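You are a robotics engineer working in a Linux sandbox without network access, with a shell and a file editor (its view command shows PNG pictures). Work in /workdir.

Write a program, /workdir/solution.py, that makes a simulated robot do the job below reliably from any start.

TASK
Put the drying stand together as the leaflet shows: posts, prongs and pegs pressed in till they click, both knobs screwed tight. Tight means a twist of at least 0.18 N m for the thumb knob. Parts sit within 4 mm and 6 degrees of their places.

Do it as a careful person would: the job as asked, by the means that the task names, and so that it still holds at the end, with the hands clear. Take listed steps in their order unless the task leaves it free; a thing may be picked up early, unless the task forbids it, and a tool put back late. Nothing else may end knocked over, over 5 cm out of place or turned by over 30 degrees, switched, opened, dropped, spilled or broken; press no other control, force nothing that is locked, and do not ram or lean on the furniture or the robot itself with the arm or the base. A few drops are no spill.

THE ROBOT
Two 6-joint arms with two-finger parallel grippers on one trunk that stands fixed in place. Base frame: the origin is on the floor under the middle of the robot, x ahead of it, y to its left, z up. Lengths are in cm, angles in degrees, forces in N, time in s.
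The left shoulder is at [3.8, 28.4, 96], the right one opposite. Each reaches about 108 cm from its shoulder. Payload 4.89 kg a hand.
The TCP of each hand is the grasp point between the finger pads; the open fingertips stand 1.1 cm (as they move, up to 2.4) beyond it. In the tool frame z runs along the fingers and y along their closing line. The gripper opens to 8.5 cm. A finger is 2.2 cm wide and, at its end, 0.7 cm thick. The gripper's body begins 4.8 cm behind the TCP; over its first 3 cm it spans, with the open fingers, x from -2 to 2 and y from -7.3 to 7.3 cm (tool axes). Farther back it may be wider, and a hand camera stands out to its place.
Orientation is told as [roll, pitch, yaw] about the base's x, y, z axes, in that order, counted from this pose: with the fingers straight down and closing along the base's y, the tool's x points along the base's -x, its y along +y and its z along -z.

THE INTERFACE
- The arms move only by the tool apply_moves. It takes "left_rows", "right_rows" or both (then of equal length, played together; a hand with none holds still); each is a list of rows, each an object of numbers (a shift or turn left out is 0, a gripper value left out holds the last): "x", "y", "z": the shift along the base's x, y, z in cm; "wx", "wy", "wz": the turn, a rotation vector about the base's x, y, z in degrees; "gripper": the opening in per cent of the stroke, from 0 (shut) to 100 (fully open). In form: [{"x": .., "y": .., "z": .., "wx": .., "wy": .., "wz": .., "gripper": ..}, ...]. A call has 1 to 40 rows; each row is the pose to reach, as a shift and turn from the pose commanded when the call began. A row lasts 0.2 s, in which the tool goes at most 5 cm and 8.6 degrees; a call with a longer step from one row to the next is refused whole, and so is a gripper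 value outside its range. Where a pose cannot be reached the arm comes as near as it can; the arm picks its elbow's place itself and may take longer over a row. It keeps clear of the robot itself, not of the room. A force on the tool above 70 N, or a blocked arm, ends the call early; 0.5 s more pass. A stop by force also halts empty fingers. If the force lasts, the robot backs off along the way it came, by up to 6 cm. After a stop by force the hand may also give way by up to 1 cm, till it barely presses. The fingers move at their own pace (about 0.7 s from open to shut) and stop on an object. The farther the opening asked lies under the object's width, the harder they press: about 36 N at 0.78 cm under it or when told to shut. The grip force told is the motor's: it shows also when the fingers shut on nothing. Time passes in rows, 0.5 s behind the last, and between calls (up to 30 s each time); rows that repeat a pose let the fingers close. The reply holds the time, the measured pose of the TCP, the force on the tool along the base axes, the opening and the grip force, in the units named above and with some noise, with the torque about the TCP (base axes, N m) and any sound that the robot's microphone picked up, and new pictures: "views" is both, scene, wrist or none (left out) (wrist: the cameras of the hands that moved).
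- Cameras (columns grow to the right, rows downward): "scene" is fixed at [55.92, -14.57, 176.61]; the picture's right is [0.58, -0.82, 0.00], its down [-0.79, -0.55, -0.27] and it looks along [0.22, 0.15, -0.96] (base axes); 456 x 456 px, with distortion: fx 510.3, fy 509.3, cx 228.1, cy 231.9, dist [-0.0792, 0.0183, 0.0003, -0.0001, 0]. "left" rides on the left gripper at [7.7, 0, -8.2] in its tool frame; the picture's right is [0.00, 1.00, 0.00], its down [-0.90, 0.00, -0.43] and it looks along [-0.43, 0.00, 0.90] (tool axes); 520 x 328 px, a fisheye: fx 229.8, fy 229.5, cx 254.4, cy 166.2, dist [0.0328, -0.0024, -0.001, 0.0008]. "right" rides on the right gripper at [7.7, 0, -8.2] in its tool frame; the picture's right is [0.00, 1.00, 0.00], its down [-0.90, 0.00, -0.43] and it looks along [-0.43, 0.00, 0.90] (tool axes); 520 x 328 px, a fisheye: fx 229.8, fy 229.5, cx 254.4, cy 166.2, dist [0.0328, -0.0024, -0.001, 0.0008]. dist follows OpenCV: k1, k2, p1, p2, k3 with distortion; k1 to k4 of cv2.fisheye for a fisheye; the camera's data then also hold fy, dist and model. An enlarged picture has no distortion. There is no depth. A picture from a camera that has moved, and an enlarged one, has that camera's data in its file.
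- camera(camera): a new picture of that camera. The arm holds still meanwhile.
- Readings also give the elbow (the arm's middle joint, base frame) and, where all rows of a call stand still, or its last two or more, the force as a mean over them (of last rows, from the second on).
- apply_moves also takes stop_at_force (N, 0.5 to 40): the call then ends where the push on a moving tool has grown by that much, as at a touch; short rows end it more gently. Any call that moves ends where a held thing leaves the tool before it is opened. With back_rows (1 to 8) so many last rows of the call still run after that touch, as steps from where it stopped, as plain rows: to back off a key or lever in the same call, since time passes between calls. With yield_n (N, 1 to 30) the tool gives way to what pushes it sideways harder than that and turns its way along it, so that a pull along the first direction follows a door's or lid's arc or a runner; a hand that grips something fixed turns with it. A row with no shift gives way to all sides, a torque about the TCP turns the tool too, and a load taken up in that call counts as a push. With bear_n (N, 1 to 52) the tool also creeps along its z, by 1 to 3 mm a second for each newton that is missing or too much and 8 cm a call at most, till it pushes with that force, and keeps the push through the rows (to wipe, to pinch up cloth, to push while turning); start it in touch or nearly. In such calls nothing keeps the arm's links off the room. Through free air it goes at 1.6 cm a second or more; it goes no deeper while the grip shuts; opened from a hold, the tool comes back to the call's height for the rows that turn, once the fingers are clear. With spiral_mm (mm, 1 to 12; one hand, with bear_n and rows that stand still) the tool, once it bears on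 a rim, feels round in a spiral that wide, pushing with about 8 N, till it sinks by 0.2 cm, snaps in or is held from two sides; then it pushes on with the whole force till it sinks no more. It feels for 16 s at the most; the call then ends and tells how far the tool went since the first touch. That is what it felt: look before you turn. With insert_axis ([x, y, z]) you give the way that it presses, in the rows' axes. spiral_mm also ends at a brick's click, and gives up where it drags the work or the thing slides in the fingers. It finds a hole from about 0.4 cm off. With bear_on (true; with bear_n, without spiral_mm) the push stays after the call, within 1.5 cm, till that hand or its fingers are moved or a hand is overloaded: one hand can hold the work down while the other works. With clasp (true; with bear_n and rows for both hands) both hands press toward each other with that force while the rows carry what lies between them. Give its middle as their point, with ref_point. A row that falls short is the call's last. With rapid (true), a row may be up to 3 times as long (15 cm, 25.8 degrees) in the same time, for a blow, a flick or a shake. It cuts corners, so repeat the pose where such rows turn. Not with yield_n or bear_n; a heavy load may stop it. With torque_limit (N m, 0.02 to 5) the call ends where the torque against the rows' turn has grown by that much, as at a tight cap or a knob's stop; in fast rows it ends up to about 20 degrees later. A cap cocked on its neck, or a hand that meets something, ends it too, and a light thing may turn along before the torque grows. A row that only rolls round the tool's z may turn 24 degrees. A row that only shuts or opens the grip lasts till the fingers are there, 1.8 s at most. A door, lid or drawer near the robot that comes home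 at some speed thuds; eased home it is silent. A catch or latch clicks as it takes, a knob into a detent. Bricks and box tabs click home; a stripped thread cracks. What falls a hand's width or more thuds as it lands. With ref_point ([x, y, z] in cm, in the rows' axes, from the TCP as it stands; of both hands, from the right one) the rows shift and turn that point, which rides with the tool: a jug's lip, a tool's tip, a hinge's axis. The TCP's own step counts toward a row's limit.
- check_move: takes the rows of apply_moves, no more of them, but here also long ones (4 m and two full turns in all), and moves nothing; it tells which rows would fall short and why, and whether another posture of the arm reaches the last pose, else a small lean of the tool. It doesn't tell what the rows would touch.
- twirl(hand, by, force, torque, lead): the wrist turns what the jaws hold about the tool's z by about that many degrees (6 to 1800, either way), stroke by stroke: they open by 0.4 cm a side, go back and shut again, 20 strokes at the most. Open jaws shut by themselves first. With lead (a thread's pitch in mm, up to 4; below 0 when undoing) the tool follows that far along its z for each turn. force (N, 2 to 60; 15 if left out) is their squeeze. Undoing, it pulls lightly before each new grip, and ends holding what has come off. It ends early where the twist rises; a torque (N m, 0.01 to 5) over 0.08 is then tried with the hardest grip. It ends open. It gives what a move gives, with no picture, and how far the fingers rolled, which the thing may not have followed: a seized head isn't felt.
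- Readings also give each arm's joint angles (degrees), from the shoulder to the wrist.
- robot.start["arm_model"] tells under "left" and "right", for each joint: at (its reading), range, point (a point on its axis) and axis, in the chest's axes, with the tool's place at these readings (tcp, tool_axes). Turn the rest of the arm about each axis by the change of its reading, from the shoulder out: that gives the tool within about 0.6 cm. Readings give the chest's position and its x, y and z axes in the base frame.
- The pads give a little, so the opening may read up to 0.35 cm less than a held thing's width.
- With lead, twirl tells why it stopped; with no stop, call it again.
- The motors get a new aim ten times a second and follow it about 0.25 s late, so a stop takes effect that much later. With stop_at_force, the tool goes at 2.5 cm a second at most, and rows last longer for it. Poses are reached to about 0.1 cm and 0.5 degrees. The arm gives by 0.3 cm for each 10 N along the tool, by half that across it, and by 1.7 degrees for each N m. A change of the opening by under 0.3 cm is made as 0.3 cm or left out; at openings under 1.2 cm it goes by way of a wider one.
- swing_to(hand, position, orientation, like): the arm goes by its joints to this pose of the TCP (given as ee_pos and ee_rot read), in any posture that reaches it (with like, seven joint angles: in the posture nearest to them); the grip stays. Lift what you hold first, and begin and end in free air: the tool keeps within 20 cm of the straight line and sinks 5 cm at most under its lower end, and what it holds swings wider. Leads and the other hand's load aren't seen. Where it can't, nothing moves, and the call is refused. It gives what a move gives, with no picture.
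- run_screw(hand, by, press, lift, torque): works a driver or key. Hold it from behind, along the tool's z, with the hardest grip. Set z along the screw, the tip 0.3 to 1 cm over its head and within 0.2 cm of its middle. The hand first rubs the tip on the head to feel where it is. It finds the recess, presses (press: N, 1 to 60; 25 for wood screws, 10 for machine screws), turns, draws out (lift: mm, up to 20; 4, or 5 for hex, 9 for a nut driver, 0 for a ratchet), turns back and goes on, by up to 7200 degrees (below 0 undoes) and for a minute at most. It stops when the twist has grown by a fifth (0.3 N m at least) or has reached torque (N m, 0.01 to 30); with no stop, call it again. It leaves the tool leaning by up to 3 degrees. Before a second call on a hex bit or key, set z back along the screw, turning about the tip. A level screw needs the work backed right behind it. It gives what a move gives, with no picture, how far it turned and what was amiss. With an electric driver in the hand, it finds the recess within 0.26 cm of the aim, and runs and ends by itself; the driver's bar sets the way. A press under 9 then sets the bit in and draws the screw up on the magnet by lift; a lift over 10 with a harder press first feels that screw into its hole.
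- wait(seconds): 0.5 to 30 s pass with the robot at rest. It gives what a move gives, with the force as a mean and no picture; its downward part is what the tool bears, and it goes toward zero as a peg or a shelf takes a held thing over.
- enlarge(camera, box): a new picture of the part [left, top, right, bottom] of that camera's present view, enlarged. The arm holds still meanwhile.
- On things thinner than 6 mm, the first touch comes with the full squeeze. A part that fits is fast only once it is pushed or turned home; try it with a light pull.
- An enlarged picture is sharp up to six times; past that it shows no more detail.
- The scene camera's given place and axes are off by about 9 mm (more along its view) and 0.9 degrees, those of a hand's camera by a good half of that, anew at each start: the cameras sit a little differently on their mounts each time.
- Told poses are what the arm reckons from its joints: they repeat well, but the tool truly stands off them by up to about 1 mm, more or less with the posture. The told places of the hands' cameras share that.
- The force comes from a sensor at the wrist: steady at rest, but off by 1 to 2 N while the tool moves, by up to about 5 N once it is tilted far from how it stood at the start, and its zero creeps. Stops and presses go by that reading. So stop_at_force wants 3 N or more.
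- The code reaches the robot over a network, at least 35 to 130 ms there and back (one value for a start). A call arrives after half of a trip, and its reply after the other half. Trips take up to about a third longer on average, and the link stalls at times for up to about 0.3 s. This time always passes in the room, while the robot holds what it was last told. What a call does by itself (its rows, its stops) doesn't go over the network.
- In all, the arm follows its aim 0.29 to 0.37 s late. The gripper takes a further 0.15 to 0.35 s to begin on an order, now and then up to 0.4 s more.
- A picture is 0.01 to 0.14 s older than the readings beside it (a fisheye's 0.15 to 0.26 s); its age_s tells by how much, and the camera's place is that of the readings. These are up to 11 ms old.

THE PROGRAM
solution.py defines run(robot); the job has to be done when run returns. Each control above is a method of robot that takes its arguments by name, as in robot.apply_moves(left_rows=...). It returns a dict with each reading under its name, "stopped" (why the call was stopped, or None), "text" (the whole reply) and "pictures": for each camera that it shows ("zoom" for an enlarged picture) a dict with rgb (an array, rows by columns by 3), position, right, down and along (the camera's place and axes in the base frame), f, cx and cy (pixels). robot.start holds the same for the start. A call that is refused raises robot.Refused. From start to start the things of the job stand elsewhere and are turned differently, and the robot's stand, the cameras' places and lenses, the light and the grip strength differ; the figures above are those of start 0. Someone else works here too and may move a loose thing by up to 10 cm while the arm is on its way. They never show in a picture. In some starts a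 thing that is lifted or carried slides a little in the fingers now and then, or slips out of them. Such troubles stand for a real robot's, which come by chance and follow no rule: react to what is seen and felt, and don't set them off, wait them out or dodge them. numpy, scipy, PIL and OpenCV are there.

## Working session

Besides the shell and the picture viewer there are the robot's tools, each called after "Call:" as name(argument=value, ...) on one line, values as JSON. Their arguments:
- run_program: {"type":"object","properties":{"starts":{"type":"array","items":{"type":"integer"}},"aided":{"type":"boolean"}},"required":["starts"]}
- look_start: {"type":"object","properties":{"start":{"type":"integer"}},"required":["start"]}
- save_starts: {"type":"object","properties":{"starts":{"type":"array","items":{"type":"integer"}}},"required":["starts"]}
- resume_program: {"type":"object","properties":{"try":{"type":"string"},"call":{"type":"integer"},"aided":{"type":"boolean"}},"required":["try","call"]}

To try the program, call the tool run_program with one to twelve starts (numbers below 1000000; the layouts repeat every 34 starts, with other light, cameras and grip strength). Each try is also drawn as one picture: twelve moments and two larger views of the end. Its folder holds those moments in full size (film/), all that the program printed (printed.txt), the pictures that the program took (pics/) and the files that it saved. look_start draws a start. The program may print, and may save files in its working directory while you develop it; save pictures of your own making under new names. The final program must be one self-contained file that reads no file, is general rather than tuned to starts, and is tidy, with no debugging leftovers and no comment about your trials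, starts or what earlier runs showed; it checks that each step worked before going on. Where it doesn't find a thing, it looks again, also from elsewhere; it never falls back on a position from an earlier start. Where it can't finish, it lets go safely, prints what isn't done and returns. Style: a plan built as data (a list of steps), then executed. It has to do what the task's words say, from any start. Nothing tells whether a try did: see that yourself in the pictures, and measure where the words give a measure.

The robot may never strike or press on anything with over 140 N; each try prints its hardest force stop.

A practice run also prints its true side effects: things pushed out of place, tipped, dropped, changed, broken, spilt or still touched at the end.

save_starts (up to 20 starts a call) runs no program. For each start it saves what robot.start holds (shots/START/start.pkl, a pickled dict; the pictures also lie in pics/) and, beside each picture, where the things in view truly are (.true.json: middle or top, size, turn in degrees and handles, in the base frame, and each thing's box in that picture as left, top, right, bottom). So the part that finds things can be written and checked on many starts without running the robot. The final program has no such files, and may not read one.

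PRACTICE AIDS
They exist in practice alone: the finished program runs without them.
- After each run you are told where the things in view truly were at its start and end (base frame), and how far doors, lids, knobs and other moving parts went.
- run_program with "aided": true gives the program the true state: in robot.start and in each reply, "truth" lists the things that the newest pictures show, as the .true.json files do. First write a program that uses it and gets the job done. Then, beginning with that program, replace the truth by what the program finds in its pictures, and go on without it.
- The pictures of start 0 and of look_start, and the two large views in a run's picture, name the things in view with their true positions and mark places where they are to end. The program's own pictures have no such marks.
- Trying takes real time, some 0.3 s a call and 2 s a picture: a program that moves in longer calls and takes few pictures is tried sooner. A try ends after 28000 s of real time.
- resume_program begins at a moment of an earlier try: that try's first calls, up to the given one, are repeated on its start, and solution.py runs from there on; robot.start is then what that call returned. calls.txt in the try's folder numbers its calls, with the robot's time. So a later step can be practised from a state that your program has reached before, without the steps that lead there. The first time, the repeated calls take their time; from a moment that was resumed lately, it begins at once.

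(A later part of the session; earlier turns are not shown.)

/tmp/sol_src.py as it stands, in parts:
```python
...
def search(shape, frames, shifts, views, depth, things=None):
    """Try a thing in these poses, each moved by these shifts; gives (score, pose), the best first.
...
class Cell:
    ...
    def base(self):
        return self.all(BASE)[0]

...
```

```bash
cd /workdir; sed -n '/== holder/,$p' runs/026_start191/log.txt | grep -v "plan .*None" | cut -c1-230; echo; sed -n '1,/no way/p' runs/026_start187/log.txt | sed -n '/DROPPED/,$p' | grep -v "plan .*None" | cut -c1-200 | head -50
```

```text
413 t841 == holder
413 t841  plan holder [left 0.03 tilt 22.00 [-0.06 0.00 7.55]] 0.0s
420 t858   reach left holder(81.89,8.31,74.80 y-16.6 t0.0) T[82.1, 8.3, 79.2] z74.8 y-85 t0 q [0.58 0.70] sweep 0.00
421 t860   grip 18.80 5.41
423 t863   load a [0.62 0.66 0.77] dfoot [-0.50 0.03 0.18] rot [0.06 1.16 0.00] holder(82.35,8.24,77.90 y-16.6 t1.0) T[82.1, 8.3, 82.4] z78.0 y-85 t0 gap 5.41
425 t867 DROPPED holder 4
425 t867 TROUBLE dropped
425 t867 == holder
429 t874  review [base post post leaflet rail knob knob prong board peg peg prong]
429 t874   odd [holder[83.4, 8.8, 78.4] y-58 t75]
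436 t887   sits holder(80.38,16.87,77.75 y-89.9 t0.6) 0.38 T[83.4, 8.8, 78.4] z73.7 y-58 t75 base(83.49,30.02,74.00 y-89.8 t0.0) T[83.6, 30.1, 76.1] z74.0 y-90 t0
437 t887   sits holder(80.54,16.82,77.71 y-89.9 t0.2) 0.37 T[83.4, 8.8, 78.4] z73.7 y-58 t75 base(83.48,30.07,74.00 y-89.8 t0.0) T[83.6, 30.1, 76.1] z74.0 y-90 t0

62 t159 DROPPED post 1 7
62 t159 TROUBLE dropped
62 t159 == post 1
65 t164  review [base leaflet rail holder knob knob]
65 t164   odd [post[89.2, 11.5, 84.3] y-90 t10 post[88.1, 7.9, 77.5] y-130 t90 knob[82.8, -17.6, 75.6] y119 t31]
70 t173   board 0.92 [0.60 0.57 0.09 0.03 0.90 0.91 0.89 0.86 0.10 0.36 0.01 0.08 0.03 0.00 0.00 0.00]
70 t173 found board(82.46,-1.67,74.00 y-90.2 t0.0) T[82.5, -1.5, 75.3] z74.0 y-90 t0 q 0.92 5
70 t173   scene [0.29 -0.31 0.80 -0.37 -0.23 -0.78] [0.00 0.00 0.89 0.72 0.94 0.75 0.91 0.85]
76 t186   sits None 0.01 None base(76.30,37.59,74.00 y104.8 t0.0) T[76.3, 37.7, 76.1] z74.0 y105 t0
82 t200  measure post(82.53,13.01,78.37 y48.9 t90.1) -> [0.62 post(95.98,1.33,77.35 y-131.7 t92.3)]
82 t200 found post(95.98,1.33,77.35 y-131.7 t92.3) T[89.0, 8.0, 77.5] z76.6 y-132 t90 q 0.62 1
88 t213   sits None 0.01 None base(76.24,37.60,74.00 y104.6 t0.0) T[76.3, 37.7, 76.1] z74.0 y105 t0
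94 t227  measure post(82.46,12.99,78.35 y49.4 t90.0) -> [0.62 post(84.77,15.53,77.69 y54.6 t90.0)]
94 t227  measure post(90.50,8.26,74.80 y20.4 t0.0) -> [0.09 post(92.12,10.45,76.60 y-6.3 t0.0)]
94 t227 found post(84.77,15.53,77.69 y54.6 t90.0) T[88.6, 13.0, 77.5] z76.6 y-125 t90 q 0.62 1
94 t227  relay post(95.98,1.33,77.35 y-131.7 t92.3) None 0.2s
94 t227  plan post [left 1.32 tilt 62.00 [-1.99 0.00 15.97]] 0.2s
94 t227  plan post [left 2.01 tilt 101.00 [-1.92 0.00 11.31]] 0.1s
94 t227  relay post(84.77,15.53,77.69 y54.6 t90.0) [left 2.01 post(68.00,24.50,75.20 y0.0 t90.0)] 0.6s
98 t236   gone? prong 0.05
98 t236   gone? post 0.00
98 t236 TROUBLE the prong is not where it was
98 t236 == post 1
101 t242   gone? holder 0.11
101 t242   gone? knob 0.00
101 t242   gone? knob 0.37
101 t242  review [base leaflet rail knob]
101 t242   odd [post[89.3, 17.3, 84.3] y-83 t12 post[88.6, 13.0, 77.5] y-125 t90 prong[87.2, 7.7, 82.6] y-169 t19]
101 t242   gone? board 0.02
101 t242   gone? board 0.02
105 t261   board 0.79 [0.52 0.54 0.27 0.07 0.16 0.85 0.87 0.82 0.10 0.37 0.00 0.03 0.05 0.00 0.00 0.00]
105 t261 found board(83.89,3.18,74.00 y-84.6 t0.0) T[83.9, 3.3, 75.3] z74.0 y-85 t0 q 0.79 4
105 t261   scene [0.37 -0.10 0.80 -0.27 -0.25 -0.76] [0.00 0.00 0.00 0.86 0.64 0.74 0.87 0.94]
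111 t274  measure holder(80.46,13.99,74.61 y-0.1 t0.1) -> [0.60 holder(80.54,14.12,74.80 y11.8 t0.0)]
111 t274 found holder(80.54,14.12,74.80 y11.8 t0.0) T[80.5, 14.2, 79.2] z74.8 y-156 t0 q 0.60 1
117 t284  measure knob(80.27,-11.10,74.74 y0.0 t0.0) -> [0.69 knob(80.45,-11.00,74.80 y5.2 t0.0)]
117 t284 found knob(80.45,-11.00,74.80 y5.2 t0.0) T[80.4, -10.9, 75.8] z74.8 y-10 t0 q 0.69 1
123 t297   sits None 0.01 None base(76.26,37.61,74.00 y104.8 t0.0) T[76.3, 37.7, 76.1] z74.0 y105 t0
129 t313  measure post(82.85,17.30,78.42 y54.3 t90.0) -> [0.70 post(96.30,7.43,77.50 y-125.4 t90.0)]
129 t313 found post(96.30,7.43,77.50 y-125.4 t90.0) T[88.6, 13.0, 77.5] z76.6 y-125 t90 q 0.70 1
135 t325   sits None 0.01 None base(76.29,37.59,74.00 y104.8 t0.0) T[76.3, 37.7, 76.1] z74.0 y105 t0
141 t341  measure post(92.77,10.10,78.34 y-125.9 t90.0) -> [0.63 post(96.58,12.14,77.59 y-116.1 t89.8)]
141 t341  measure post(86.87,18.84,74.80 y33.2 t0.0) -> [0.61 post(86.79,19.75,75.62 y14.7 t9.6)]
141 t341 found post(96.58,12.14,77.59 y-116.1 t89.8) T[88.1, 16.4, 77.5] z76.6 y-116 t90 q 0.63 1
147 t360  measure prong(87.14,7.26,77.58 y0.0 t0.1) -> [0.68 prong(90.55,5.19,76.60 y-3.5 t0.0)]
147 t360 found prong(90.55,5.19,76.60 y-3.5 t0.0) T[90.6, 5.3, 82.6] z75.1 y-162 t0 q 0.68 1
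147 t360  relay post(96.30,7.43,77.50 y-125.4 t90.0) None 0.2s
147 t360  relay post(96.58,12.14,77.59 y-116.1 t89.8) None 0.3s
147 t360  relay post(96.30,7.43,77.50 y-125.4 t90.0) None 0.3s
147 t360  relay post(96.58,12.14,77.59 y-116.1 t89.8) None 0.3s
```

```bash
cd /workdir; cat > tools/st.sh <<'E'
#!/bin/bash
# st.sh START 'step' [lines] : compact log of a step
d=$(ls -d /workdir/runs/*_start$1 | tail -1); awk -v s="== $2" 'index($0,s){on=1} on&&/== /&&!index($0,s){exit} on' $d/log.txt | grep -v " plan \| more \| scene \| board \|review\|== \| grip \|gone?" | sed 's/ sweep 0.00//; s/ base(.*//; s/turn \[.*//' | cut -c1-${4:-175} | head -${3:-40}
E
chmod +x tools/st.sh; for s in 174 175 180; do echo "--$s"; tools/st.sh $s holder 12; done; echo --189; tools/st.sh 189 'prong 2' 10; python - <<'E'
import re,glob,collections
T=collections.defaultdict(list);F=collections.defaultdict(list)
for f in glob.glob('/workdir/runs/02[456]_start*/log.txt'):
    step=None
    for l in open(f):
        m=re.search(r'== (\w+)',l)
        if m: step=m[1]
        m=re.search(r'sits (None|\w+\(([-\d.]+),([-\d.]+).*?\)) ([\d.]+) (T\[([-\d.]+), ([-\d.]+))?',l)
        if m:
            ok=m[2] and m[6] and abs(float(m[2])-float(m[6]))+abs(float(m[3])-float(m[7]))<1
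            (T if ok else F)[step].append(float(m[4]))
for k in T: print(k,len(T[k]),sorted(T[k])[:8],'| rejected/false',sorted(F[k])[-8:])
E
```

```text
--174
590 t1254   reach left holder(74.85,10.31,74.80 y-16.4 t0.0) T[74.9, 10.4, 79.2] z74.8 y-78 t0 q [0.56 0.77]
593 t1260   load a [0.69 0.70 0.70] dfoot [-0.08 0.06 0.01] rot [0.06 0.67 -0.01] holder(74.91,10.13,77.99 y-16.4 t0.8) T[74.8, 10.2, 82.4] z78.0 y-79 t1 gap 5.40
594 t1264 !! thud, thud None
595 t1266 !! thud None
595 t1266 DROPPED holder 9
595 t1266 TROUBLE dropped
598 t1270   odd [holder[52.2, -56.0, 2.7] y-68 t90]
605 t1283   sits None 0.18 None
611 t1295  measure holder(85.46,38.76,75.00 y0.0 t0.0) -> [0.10 holder(82.33,39.81,74.00 y4.7 t0.0)]
617 t1308  measure holder(82.10,50.06,74.96 y-0.0 t0.0) -> [0.23 holder(79.25,49.69,77.72 y12.4 t18.4)]
623 t1334  measure holder(78.20,24.96,80.30 y165.1 t90.0) -> [0.33 holder(81.78,36.34,80.20 y-16.0 t90.0)]
623 t1334  measure holder(78.69,26.86,77.62 y-0.1 t0.0) -> [0.23 holder(80.65,29.96,78.23 y95.3 t15.9)]
--175
615 t1360   reach left holder(81.15,-1.59,74.80 y10.9 t0.0) T[81.3, -1.5, 79.2] z74.8 y180 t0 q [0.64 0.71]
618 t1366   load a [0.69 0.70 0.70] dfoot [-0.17 0.04 -0.00] rot [0.09 0.18 0.01] holder(81.26,-1.60,78.02 y10.7 t0.5) T[81.3, -1.6, 82.4] z78.0 y180 t0 gap 5.41
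619 t1370 !! thud, thud None
620 t1372 DROPPED holder 10
620 t1372 TROUBLE dropped
624 t1378   odd [holder[-124.8, 75.9, 2.7] y-8 t90]
631 t1390   sits None 0.27 None
637 t1403  measure holder(98.56,31.33,74.75 y0.0 t0.0) -> [0.31 holder(99.20,33.69,78.49 y84.6 t9.3)]
644 t1419  measure holder(74.24,-23.51,74.79 y0.1 t0.0) -> [0.09 holder(76.03,-25.62,74.81 y-0.2 t0.0)]
651 t1446  measure holder(80.86,21.62,80.41 y96.1 t90.0) -> [0.35 holder(83.83,23.89,79.29 y96.1 t91.2)]
651 t1446  measure holder(82.98,27.76,77.40 y-0.0 t0.1) -> [0.25 holder(83.32,30.93,78.03 y-6.4 t15.1)]
657 t1460  measure holder(71.42,20.47,80.40 y96.5 t90.0) -> [0.34 holder(68.66,20.19,81.28 y96.3 t87.0)]
--180
837 t1978   odd [knob[86.8, -4.4, 75.5] y-109 t90 peg[89.9, -11.2, 75.6] y179 t92]
841 t1986 found board(87.68,-21.62,74.00 y-90.1 t0.0) T[87.5, -21.5, 75.3] z74.0 y-90 t0 q 0.70 1
847 t2002  measure peg(83.14,12.71,77.49 y-0.0 t0.0) -> [0.97 peg(84.76,14.36,75.94 y92.8 t0.6)]
853 t2015  measure peg(89.97,-7.79,74.80 y-0.0 t0.0) -> [0.42 peg(89.95,-8.47,74.68 y-14.1 t31.2)]
853 t2015  measure peg(87.24,-7.65,78.54 y84.9 t92.4) -> [0.11 peg(87.25,-8.13,77.63 y93.8 t92.4)]
859 t2030  measure peg(91.42,-8.11,75.86 y-106.5 t92.4) -> [0.11 peg(90.06,-8.63,77.63 y-113.0 t92.4)]
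862 t2046   odd [knob[86.8, -4.4, 75.5] y-109 t90 peg[89.9, -11.2, 75.6] y179 t92]
868 t2060  measure peg(83.23,12.82,77.50 y-0.0 t0.0) -> [0.96 peg(84.86,14.44,75.78 y-2.5 t0.5)]
874 t2073  measure peg(89.90,-7.80,74.79 y-0.1 t0.0) -> [0.19 peg(89.41,-7.66,74.80 y-4.9 t0.0)]
880 t2087  measure peg(82.95,13.45,78.51 y112.7 t92.4) -> [0.15 peg(83.15,13.89,78.51 y113.8 t92.4)]
889 t2121  measure peg(89.80,-15.90,75.79 y179.1 t92.4) -> [0.75 peg(89.52,-16.14,76.18 y178.1 t92.8)]
889 t2121 found peg(89.52,-16.14,76.18 y178.1 t92.8) T[89.9, -11.2, 75.6] z74.1 y179 t92 q 0.75 1
--189
387 t810   reach left prong(87.76,-8.98,75.10 y-19.9 t0.0) T[87.7, -9.0, 82.6] z75.1 y180 t0 q [0.93 0.90]
390 t815   load a [0.88 0.91 0.72] dfoot [-0.03 0.01 0.02] rot [0.03 0.21 0.00] prong(87.76,-8.99,78.30 y-20.2 t0.7) T[87.7, -9.1, 85.8] z78.3 y180 t0 gap 1.27
391 t819 !! thud None
392 t820 !! thud None
392 t820 DROPPED prong 2 9
392 t820 TROUBLE dropped
396 t827   odd [rail[81.8, 31.1, 92.4] y-79 t180 prong[19.7, 9.5, 5.3] y-99 t92]
400 t835 found board(82.66,-6.59,74.00 y-89.9 t0.0) T[82.5, -6.5, 75.3] z74.0 y-90 t0 q 0.85 3
408 t853   sits None 0.04 None
414 t868  measure prong(70.51,40.23,77.50 y0.0 t0.0) -> [0.92 prong(71.96,43.42,76.03 y97.0 t0.0)]
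post 60 [0.86, 0.88, 0.88, 0.89, 0.89, 0.9, 0.91, 0.91] | rejected/false [0.01, 0.01, 0.01, 0.01, 0.01, 0.04, 0.06, 0.19]
rail 28 [0.46, 0.61, 0.63, 0.64, 0.64, 0.66, 0.69, 0.69] | rejected/false [0.16, 0.16, 0.16, 0.17, 0.17, 0.18, 0.18, 0.2]
knob 54 [0.41, 0.47, 0.52, 0.54, 0.63, 0.63, 0.65, 0.66] | rejected/false [0.09, 0.09, 0.1, 0.11, 0.11, 0.12, 0.14, 0.18]
prong 54 [0.5, 0.66, 0.69, 0.7, 0.7, 0.76, 0.79, 0.8] | rejected/false [0.03, 0.03, 0.03, 0.04, 0.04, 0.04, 0.05, 0.1]
peg 53 [0.62, 0.71, 0.8, 0.84, 0.84, 0.84, 0.85, 0.87] | rejected/false [0.0, 0.0, 0.0, 0.0, 0.01, 0.01, 0.01, 0.01]
holder 19 [0.58, 0.63, 0.64, 0.67, 0.68, 0.69, 0.69, 0.71] | rejected/false [0.34, 0.34, 0.35, 0.37, 0.38, 0.67, 0.69, 0.69]
```

```bash
cd /workdir; ls; ls src tools | head -120; wc -l src/*.py; cat tools/build.sh
```

```text
log008.pkl
pics
runs
shots
solution.py
src
src_ctx6
src_ctx7
src_ctx8
src_ctx9
start0
tools
src:
10_geometry.py
20_things.py
30_arm.py
40_planning.py
50_vision.py
60_body.py
70_cell.py
75_finding.py
80_handling.py
85_fitting.py
90_plan.py
dev_drop.py
dev_rec.py
exp_core.py

tools:
ba_base.py
build.sh
calls.py
cases.py
colstat.py
conv.py
ed.py
fake.py
layouts.py
lg.sh
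lib.py
mk_cases.py
mk_conf.py
moves.py
pr.sh
reach.py
rec.py
sheet.py
st.py
st.sh
t1.py
t10.py
t11.py
t12.py
t13.py
t14.py
t15.py
t16.py
t17.py
t18.py
t19.py
t2.py
t20.py
t21.py
t22.py
t23.py
t24.py
t25.py
t26.py
t27.py
t28.py
t29.py
t3.py
t30.py
t31.py
t32.py
t33.py
t34.py
t35.py
t36.py
t4.py
t40.py
t41.py
t42.py
t43.py
t44.py
t45.py
t46.py
t47.py
t48.py
t49.py
t5.py
t50.py
t51.py
t52.py
t53.py
t54.py
t55.py
t56.py
t57.py
t58.py
t6.py
t60.py
t61.py
t62.py
t63.py
t64.py
t65.py
t66.py
t67.py
t68.py
t69.py
t7.py
t8.py
t9.py
vis0.py
   169 src/10_geometry.py
   142 src/20_things.py
   141 src/30_arm.py
   378 src/40_planning.py
   366 src/50_vision.py
   179 src/60_body.py
   137 src/70_cell.py
   319 src/75_finding.py
   235 src/80_handling.py
   241 src/85_fitting.py
   110 src/90_plan.py
    41 src/dev_drop.py
    99 src/dev_rec.py
    55 src/exp_core.py
  2612 total
#!/bin/bash
# build.sh [dev|drop]
cd /workdir; cat src/[0-9]*.py > solution.py; [ -n "$1" ] && cat src/dev_rec.py >> solution.py; [ "$1" = drop ] && cat src/dev_drop.py >> solution.py; python -c "import ast;ast.parse(open('/workdir/solution.py').read())"; python -m pyflakes solution.py 2>/dev/null | head; wc -l solution.py
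```

```bash
cd /workdir; cat src/10_geometry.py src/20_things.py src/30_arm.py
```

```text
"""Assemble the drying stand in the order of its leaflet.

Every thing is a small solid model.  The models are found in the pictures by colour and fitted
to their edges; they also serve as the obstacles for planning grips and paths.  Lengths are in
cm, angles in degrees, forces in N, and poses are 4 x 4 matrices in the robot's base frame.
"""
import itertools
import re
from dataclasses import dataclass, field, replace
from functools import cached_property
from typing import Callable

import cv2
import numpy as np
from scipy import ndimage
from scipy.optimize import least_squares
from scipy.spatial.transform import Rotation

# ---------------------------------------------------------------------------- geometry

UP = np.array([0.0, 0.0, 1.0])
TOOL_DOWN = np.diag([-1.0, 1.0, -1.0, 1.0])


def pose(shift=(0, 0, 0), turn=(0, 0, 0)):
    """The pose with this shift and this rotation vector."""
    result = np.eye(4)
    result[:3, :3] = cv2.Rodrigues(np.radians(np.asarray(turn, float)))[0]
    result[:3, 3] = shift
    return result


def yawed(angle):
    return pose(turn=(0, 0, angle))


def inverse(frame):
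    return np.linalg.inv(frame)


def place(frame, points):
    """Points given in a frame (or in each of many frames), told in the base frame."""
    points = np.asarray(points, float)
    if frame.ndim == 2:
        return points @ frame[:3, :3].T + frame[:3, 3]
    return points @ frame[:, :3, :3].transpose(0, 2, 1) + frame[:, None, :3, 3]


def shifted(frame, shift):
    result = np.array(frame)
    result[..., :3, 3] += shift
    return result


def turned(frame, turn, about):
    """A frame after a turn about a point."""
    return pose(about, turn) @ pose(-np.asarray(about)) @ frame


def turn_between(start, end):
    """The rotation vector that takes one frame's axes to another's."""
    change = end[..., :3, :3] @ np.swapaxes(start[..., :3, :3], -1, -2)
    return Rotation.from_matrix(change).as_rotvec(degrees=True)


def length(vector):
    return np.linalg.norm(vector, axis=-1)


def unit(vector):
    return vector / np.maximum(length(vector), 1e-9)[..., None]


def lean(frame):
    """The angle of a frame's z axis from the vertical."""
    return np.degrees(np.arccos(np.clip(frame[2, 2], -1, 1)))


def heading(frame):
    """How far a frame is turned about the vertical; one that lies counts as rolled about its x."""
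    if 45 < lean(frame) < 135:
        return np.degrees(np.arctan2(frame[0, 2], -frame[1, 2]))
    return np.degrees(np.arctan2(frame[1, 0], frame[0, 0]))


def circle(x, y, z, radius, count=32):
    angle = np.arange(count) * 2 * np.pi / count
    return np.c_[x + radius * np.cos(angle), y + radius * np.sin(angle), np.full(count, z)]


def rectangle(x, y, z, half_x, half_y):
    return np.array([(x + a * half_x, y + b * half_y, z)
                     for a, b in ((1, 1), (-1, 1), (-1, -1), (1, -1))])


def grid(x_range, y_range, step):
    """Level shifts that fill two ranges."""
    x, y = np.meshgrid(np.arange(x_range[0], x_range[1] + 1e-6, step),
                       np.arange(y_range[0], y_range[1] + 1e-6, step))
    return np.c_[x.ravel(), y.ravel(), np.zeros(x.size)]


@dataclass(eq=False)
class Solid:
    """A convex piece: its corners for the cameras, and a box or cylinder for collisions."""
    corners: np.ndarray
    frame: np.ndarray
    half: np.ndarray
    is_round: bool
    colour: str = None

    def at(self, frame):
        return Solid(place(frame, self.corners), frame @ self.frame, self.half, self.is_round,
                     self.colour)

    def distance(self, points):
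        beyond = np.abs((points - self.frame[:3, 3]) @ self.frame[:3, :3])
        if self.is_round:
            beyond = np.c_[np.hypot(beyond[:, 0], beyond[:, 1]), beyond[:, 2]] - self.half[1:]
        else:
            beyond -= self.half
        return length(np.maximum(beyond, 0)) + np.minimum(beyond.max(axis=1), 0)

    def entry(self, eye, rays):
        """How far each ray from the eye runs before it meets this solid; infinite if it misses."""
        eye, rays = (eye - self.frame[:3, 3]) @ self.frame[:3, :3], rays @ self.frame[:3, :3] + 1e-9
        ends = np.sort([(-self.half - eye) / rays, (self.half - eye) / rays], axis=0)
        enter, leave = ends[0].max(axis=1), ends[1].min(axis=1)
        if self.is_round:
            square = (rays[:, :2] ** 2).sum(axis=1)
            closest = -(rays[:, :2] @ eye[:2]) / square
            chord = closest ** 2 - (eye[:2] @ eye[:2] - self.half[0] ** 2) / square
            chord = np.sign(chord) * np.sqrt(np.abs(chord))
            enter, leave = np.maximum(enter, closest - chord), np.minimum(leave, closest + chord)
        return np.where((enter < leave) & (leave > 0), enter, np.inf)


def box(x, y, z, colour=None):
    """The box that spans these three ranges."""
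    spans = np.array([x, y, z], float)
    return Solid(np.array(list(itertools.product(*spans))), pose(spans.mean(axis=1)),
                 np.abs(spans[:, 1] - spans[:, 0]) / 2, False, colour)


def lathe(profile, colour=None, x=0.0, y=0.0):
    """The round solid with this convex profile of (height, radius) pairs."""
    heights, radii = np.array(profile, float).T
    corners = np.vstack([circle(x, y, z, radius) for z, radius in profile])
    half = np.array([radii.max(), radii.max(), np.ptp(heights) / 2])
    return Solid(corners, pose((x, y, heights.min() + half[2])), half, True, colour)


def clearance(points, radii, solids, enough=3.0):
    """For each row of spheres, its least distance to the solids, up to what is enough."""
    flat = points.reshape(-1, 3)
    radii = np.broadcast_to(radii, points.shape[:-1]).ravel()
    least = np.full(len(flat), enough)
    reach = radii + enough
    x, y, z = flat.T.copy()
    for solid in solids:
        middle = solid.frame[:3, 3]
        extent = np.abs(solid.frame[:3, :3]) @ solid.half
        near = np.flatnonzero(z - reach < middle[2] + extent[2])
        near = near[np.abs(x[near] - middle[0]) - reach[near] < extent[0]]
        near = near[np.abs(y[near] - middle[1]) - reach[near] < extent[1]]
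        if len(near):
            least[near] = np.minimum(least[near], solid.distance(flat[near]) - radii[near])
    return least.reshape(points.shape[:-1]).min(axis=-1)


# ---------------------------------------------------------------------------- the things

TABLE, TABLE_EDGE = 74.0, 61.0
BASE_TOP, SOCKET_DEPTH, PIN_LENGTH, POST_HEIGHT, RAIL_HEIGHT = 3.5, 2.7, 1.5, 17.0, 1.2
BOARD_TOP, RIDGE_TOP, BLOCK_TOP = 0.8, 1.8, 2.6
SOCKETS = [(12.0, 4.6), (-12.0, 4.6)]
PRONG_HOLES = [(-13.8, -3.0), (-7.0, -3.0)]
PEG_HOLES = [(-0.2, -3.0), (6.6, -3.0)]
RING, RING_HEIGHT = (13.2, -3.0), 0.8


@dataclass(eq=False)
class Shape:
    """A kind of thing.  Its frame has the origin at the middle of its foot and z up.

    width is what the fingers span, and lying how far it leans when it rests on its side.
    """
    name: str
    solids: list
    width: float = 0.0
    symmetry: int = 1
    lying: float = 90.0
    holes: list = field(default_factory=list)
    rims: list = field(default_factory=list)
    spheres: np.ndarray = None

    @cached_property
    def height(self):
        return max(solid.corners[:, 2].max() for solid in self.solids)

    @cached_property
    def core(self):
        """Points that lie well inside the thing."""
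        if self.spheres is not None:
            return self.spheres[:, :3]
        body = self.solids[0]
        return place(body.frame, grid((-0.8, 0.8), (-0.8, 0.8), 0.2) * body.half)

    @cached_property
    def girth(self):
        """About how long the thing's outline is."""
        return 2 * np.ptp(np.vstack([solid.corners for solid in self.solids]), axis=0).sum()


def column(low, high, radius):
    """Spheres that cover an upright rod."""
    heights = np.linspace(low + 0.6 * radius, high - 0.6 * radius,
                          int((high - low) / radius / 1.2) + 1)
    return np.array([(0, 0, z, 1.1 * radius) for z in heights])


def slab(half_x, half_y, height, colour):
    """A box that is recognised by its top face."""
    return [box((-half_x, half_x), (-half_y, half_y), (0, height - 0.02)),
            box((-half_x, half_x), (-half_y, half_y), (height - 0.02, height), colour)]


def rod(name, height, pin, colour):
    solids = [lathe([(2.0, 0.65), (height - 0.3, 0.65), (height, 0.48)], colour),
              lathe([(PIN_LENGTH, 0.9), (1.56, 0.95), (1.9, 0.95), (2.0, 0.85)], colour),
              lathe([(0, 0.53 * pin), (0.45, pin), (PIN_LENGTH, pin)], colour)]
    spheres = np.vstack([column(0, PIN_LENGTH, pin), [(0, 0, 1.7, 1.0)], column(2, height, 0.65)])
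    slope = np.degrees(0.3 / (height - 2.2))
    return Shape(name, solids, width=1.3, symmetry=0, lying=90 + slope, spheres=spheres)


POST = Shape("post", [box((-0.9, 0.9), (-0.9, 0.9), (0, POST_HEIGHT), "wood"),
                      lathe([(POST_HEIGHT, 0.4), (19, 0.4)])],
             width=1.8, symmetry=4,
             spheres=np.vstack([column(0.3, POST_HEIGHT, 1.1), column(POST_HEIGHT, 19, 0.45)]))
STUD = Shape("stud", [lathe([(POST_HEIGHT, 0.4), (19, 0.4)], "steel")])
PRONG = rod("prong", 15.0, 0.5, "cream")
PEG = rod("peg", 9.5, 0.4, "green")
RODS = (POST, PRONG, PEG)
RAIL = Shape("rail", slab(14, 1.1, RAIL_HEIGHT, "wood"),
             width=2.2, symmetry=2, holes=[circle(x, 0, RAIL_HEIGHT, 0.56) for x in (-12, 12)],
             spheres=np.array([(x, y, 0.6, 0.8) for x in np.linspace(-13.4, 13.4, 25)
                               for y in (-0.5, 0.5)]))
RAIL_ON_EDGE = Shape("rail", slab(14, 0.6, 2.2, "wood"), width=1.2, symmetry=2,
                     spheres=np.array([(x, 0, z, 0.8) for x in np.linspace(-13.4, 13.4, 25)
                                       for z in (0.6, 1.6)]))
KNOB = Shape("knob", [lathe([(0, 1.41), (1.6, 1.46), (2.0, 1.26)], "cream")], width=3.0, symmetry=0,
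             holes=[circle(0, 0, 0, 0.45)],
             spheres=np.c_[circle(0, 0, 1.0, 0.55, 6), np.full(6, 1.15)])
HOLDER = Shape("holder", [lathe([(0, 2.7), (8.8, 2.7)], "steel")], width=5.4, symmetry=0,
               rims=[circle(0, 0, 8.8, 2.58)],
               spheres=np.vstack([np.c_[circle(0, 0, z, 1.7, 10), np.full(10, 1.15)]
                                  for z in np.linspace(0.9, 7.9, 6)]))
BASE = Shape("base", slab(17, 7, BASE_TOP, "white")
             + [lathe([(BASE_TOP, 3.2), (BASE_TOP + RING_HEIGHT, 3.2)], "cream", *RING)],
             holes=[rectangle(*at, BASE_TOP, 0.94, 0.94) for at in SOCKETS]
             + [circle(*at, BASE_TOP, 0.54) for at in PRONG_HOLES]
             + [circle(*at, BASE_TOP, 0.44) for at in PEG_HOLES])
BOARD = Shape("board", [box((-15.4, 15.4), (-8.5, 8.25), (0, BOARD_TOP), "board"),
                        box((-15.4, 15.4), (3.0, 8.25), (BOARD_TOP, BLOCK_TOP), "board")]
              + [box((x - 0.5, x + 0.5), (-8.0, -4.6), (BOARD_TOP, RIDGE_TOP)) for x in (-8, 8)])
BOARD_SLOTS = [(shape, pose((x, 5.2, z))) for shape, x, z in (
    (POST, -12.5, 0.8), (POST, -7.5, 0.8), (PRONG, -2.5, 1.1), (PRONG, 2.5, 1.1),
    (PEG, 7.5, 1.1), (PEG, 12.5, 1.1))]
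STOCKED_BOARD = Shape("board", BOARD.solids + [solid.at(slot) for shape, slot in BOARD_SLOTS
                                              for solid in shape.solids])
LEAFLET = Shape("leaflet", [solid.at(pose((0, 0, 0.6), (-30, 0, 0))) for solid in (
    box((-21, 21), (0, 0.1), (0, 29.7), "white"), box((-19, 19), (0.2, 6), (2, 27)))]
                + [box((-21, 21), (15, 22), (0, 26))])
ROOM = [box((TABLE_EDGE, 140), (-110, 110), (0, TABLE)), box((122, 140), (-110, 110), (0, 200)),
        box((20, 140), (-110, -82), (0, 200)), box((-25, 22), (-50, 50), (0, 90))]


@dataclass(eq=False)
class Thing:
    """A thing on the table; while it is held it has a grip, once it is in place a seat on the base."""
    shape: Shape
    pose: np.ndarray
    grip: np.ndarray = None
    seat: np.ndarray = None

    @property
    def is_loose(self):
        return self.seat is None and self.grip is None

    @property
    def solids(self):
        return [solid.at(self.pose) for solid in self.shape.solids]

    @property
    def middle(self):
        return place(self.pose, (0, 0, self.shape.height / 2))

    @property
    def hinge(self):
        """The point, in its own frame, that the thing would turn about."""
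        if self.grip is None:
            return self.shape.height / 2 * UP
        return place(self.grip, (0, 0, 0.5))


def resting(shape, level, yaw, roll=0):
    """The pose in which a thing, rolled about its x axis, lies on a level, its middle over the origin."""
    frame = yawed(yaw) @ pose(turn=(roll, 0, 0)) @ pose(-shape.height / 2 * UP)
    lowest = min(place(frame, solid.corners)[:, 2].min() for solid in shape.solids)
    return shifted(frame, (level - lowest) * UP)

# ---------------------------------------------------------------------------- the robot's shape

HANDS = ("left", "right")
SHOULDER = np.array([6.0, 42.0, 96.0])
UPPER_ARM, FOREARM, WRIST_OFFSET, WRIST_LINK, TOOL_LENGTH = 42.5, 39.2, 13.4, 10.0, 24.21
JOINT_LOW = np.array([-60.0, -45.0, 13.0, -30.0, 25.0, -171.0])
JOINT_HIGH = np.array([80.0, 100.0, 150.0, 230.0, 155.0, 171.0])
STROKE = 8.5
PAD_LENGTH, PAD_HALF_WIDTH = 3.75, 1.1
CAMERA = np.array([7.7, 0.0, -8.2])
MIRROR = np.diag([1.0, -1.0, 1.0, 1.0])


def outward_to(hand, point):
    """The level direction from a hand's shoulder to a point."""
    return unit((point - SHOULDER * (1, 1 if hand == "left" else -1, 1)) * (1, 1, 0))


def arm_plane(swing):
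    """The outward and the sideways direction of the left arm's plane."""
    cos, sin, zero = np.cos(swing), np.sin(swing), np.zeros_like(swing)
    return np.stack([cos, -sin, zero], -1), np.stack([sin, cos, zero], -1)


def in_plane(angle, outward):
    return np.sin(angle)[:, None] * outward + np.cos(angle)[:, None] * UP


def forward(hand, joints):
    """The tool poses of these joint angles, and the centres of the arm's collision spheres."""
    q = np.radians(np.atleast_2d(joints)).T
    outward, side = arm_plane(q[0])
    elbow = SHOULDER + UPPER_ARM * in_plane(q[1], outward)
    wrist = elbow + FOREARM * in_plane(q[1] + q[2], outward)
    pitch = q[1] + q[2] - q[3] + np.pi / 2
    link = in_plane(pitch, outward)
    knee = wrist - WRIST_OFFSET * side
    hub = knee + WRIST_LINK * link
    z = np.sin(q[4])[:, None] * in_plane(pitch + np.pi / 2, outward) - np.cos(q[4])[:, None] * side
    x = -np.cos(q[5])[:, None] * link + np.sin(q[5])[:, None] * np.cross(z, link)
    tools = np.tile(np.eye(4), (len(x), 1, 1))
    tools[:, :3] = np.stack([x, np.cross(z, x), z, hub + TOOL_LENGTH * z], -1)
    centres = np.stack([elbow + share * (wrist - elbow) for share in np.linspace(0, 1, 7)]
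                       + [elbow - 7 * side, elbow - 15 * side, wrist + 3 * side, wrist - 7 * side,
                          knee, knee - 3 * link, knee + 5 * link, hub, hub - 3 * z, hub + 4 * z], 1)
    if hand == "right":
        return MIRROR @ tools @ MIRROR, centres * (1, -1, 1)
    return tools, centres


ARM_RADII = np.array([7.5, 6, 6, 6, 6, 6, 6, 7.5, 7.5, 6, 6, 6, 6, 6, 5.5, 5.5, 5.2])


def solve(hand, tools):
    """The elbow-up joint angles for these tool poses; NaN where a pose is out of reach."""
    tools = np.asarray(tools).reshape(-1, 4, 4)
    if hand == "right":
        tools = MIRROR @ tools @ MIRROR
    x, z = tools[:, :3, 0], tools[:, :3, 2]
    hub = tools[:, :3, 3] - TOOL_LENGTH * z - SHOULDER
    with np.errstate(invalid="ignore"):
        swing = -np.arctan2(hub[:, 1], hub[:, 0]) - np.arcsin(WRIST_OFFSET / length(hub[:, :2]))
        outward, side = arm_plane(swing)
        pitch = np.arctan2(-z[:, 2], (z * outward).sum(1))
        link = in_plane(pitch, outward)
        wrist = hub - WRIST_LINK * link
        out, high = (wrist * outward).sum(1), wrist[:, 2]
        bend = np.arccos((out ** 2 + high ** 2 - UPPER_ARM ** 2 - FOREARM ** 2)
                         / (2 * UPPER_ARM * FOREARM))
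        lift = np.arctan2(out, high) - np.arctan2(FOREARM * np.sin(bend),
                                                  UPPER_ARM + FOREARM * np.cos(bend))
        roll = np.arctan2((x * np.cross(z, link)).sum(1), -(x * link).sum(1))
        return np.degrees(np.stack([swing, lift, bend, lift + bend + np.pi / 2 - pitch,
                                    np.arccos(-(z * side).sum(1)), roll], 1))


def in_range(joints):
    pitch = joints[..., 1] + joints[..., 2] - joints[..., 3] + 90
    return (((joints >= JOINT_LOW) & (joints <= JOINT_HIGH)).all(axis=-1)
            & (pitch > 10) & (pitch < 145))


def knuckle(gap):
    """Where a finger's linkage ends, as (y, z) in the tool frame."""
    y = 0.77 + gap / 2
    return y, np.sqrt(5.75 ** 2 - (y - 1.32) ** 2) - 7.75


def fingertip(gap):
    return knuckle(gap)[1] + 4.45


def hand_spheres(gap):
    """Rows of (x, y, z, radius) that cover the hand at this opening."""
    y, z = knuckle(gap)
    tip = fingertip(gap)
    finger = [(x, gap / 2 + 0.35, tip - back, 0.45)
              for x in (-0.75, 0, 0.75) for back in (0.35, 1.1, 1.9, 2.7, 3.4)]
    finger += [(x, y + out, z + ahead, 0.95) for x in (-0.7, 0.7)
               for out, ahead in ((0.2, 0), (0.9, -0.3), (1.8, -0.65))]
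    finger += [(x, y + 0.2, z + 1.0, 0.7) for x in (-0.6, 0.6)]
    finger += [(x, y + share * (1.32 - y) + 0.2, z + share * (-7.75 - z), 0.9)
               for x in (-1.3, 1.3) for share in (0.05, 0.3, 0.55)]
    outer = np.array([5.6 + 0.13 * gap, -7.0 - 0.2 * (gap - 3)])
    finger += [(x, *(outer + share * (np.array([y + 1.8, z - 0.65]) - outer)), 1.1)
               for x in (-0.5, 0.5) for share in (0, 0.25, 0.5, 0.75)]
    finger += [(x, across, -6.2, 1.5) for x in (-0.9, 0.9) for across in (0.8, 2.4)]
    finger += [(0, 4.0, -8.2, 2.0), (0, 1.8, -8.3, 3.0)]
    finger = np.array(finger)
    body = [(0, 0, -11, 4.4), (0, 0, -14, 4.6), (0, 0, -17, 4.8), (5.5, 0, -11.5, 2.2),
            (8.4, 0, -9.7, 2.9)]
    return np.vstack([finger, finger * (1, -1, 1, 1), body])


def hand_clearance(tools, spheres, solids):
    return clearance(place(tools, spheres[:, :3]), spheres[:, 3], solids)


def arm_clearance(hand, joints, spheres, solids):
    """The clearance of the arm and of the spheres that ride on its tool; -9 if out of range."""
    result = np.full(len(joints), -9.0)
    good = in_range(joints)
    if good.any():
        tools, centres = forward(hand, joints[good])
        result[good] = np.minimum(hand_clearance(tools, spheres, solids),
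                                  clearance(centres, ARM_RADII, solids))
    return result


def arm_solids(hand, tool):
    """An arm that stands still, as an obstacle for the other one."""
    centres = np.vstack([forward(hand, solve(hand, tool))[1][0],
                         place(tool, [(0, 0, -12), (0, 0, -4), CAMERA])])
    return [box(*np.c_[centre - 7.5, centre + 7.5]) for centre in centres]


def tool_pose(position, azimuth, tilt):
    """The tool leaning by tilt, its fingers pointing down and toward azimuth."""
    return pose(position, (0, 0, azimuth)) @ pose(turn=(0, -tilt, 0)) @ TOOL_DOWN
```

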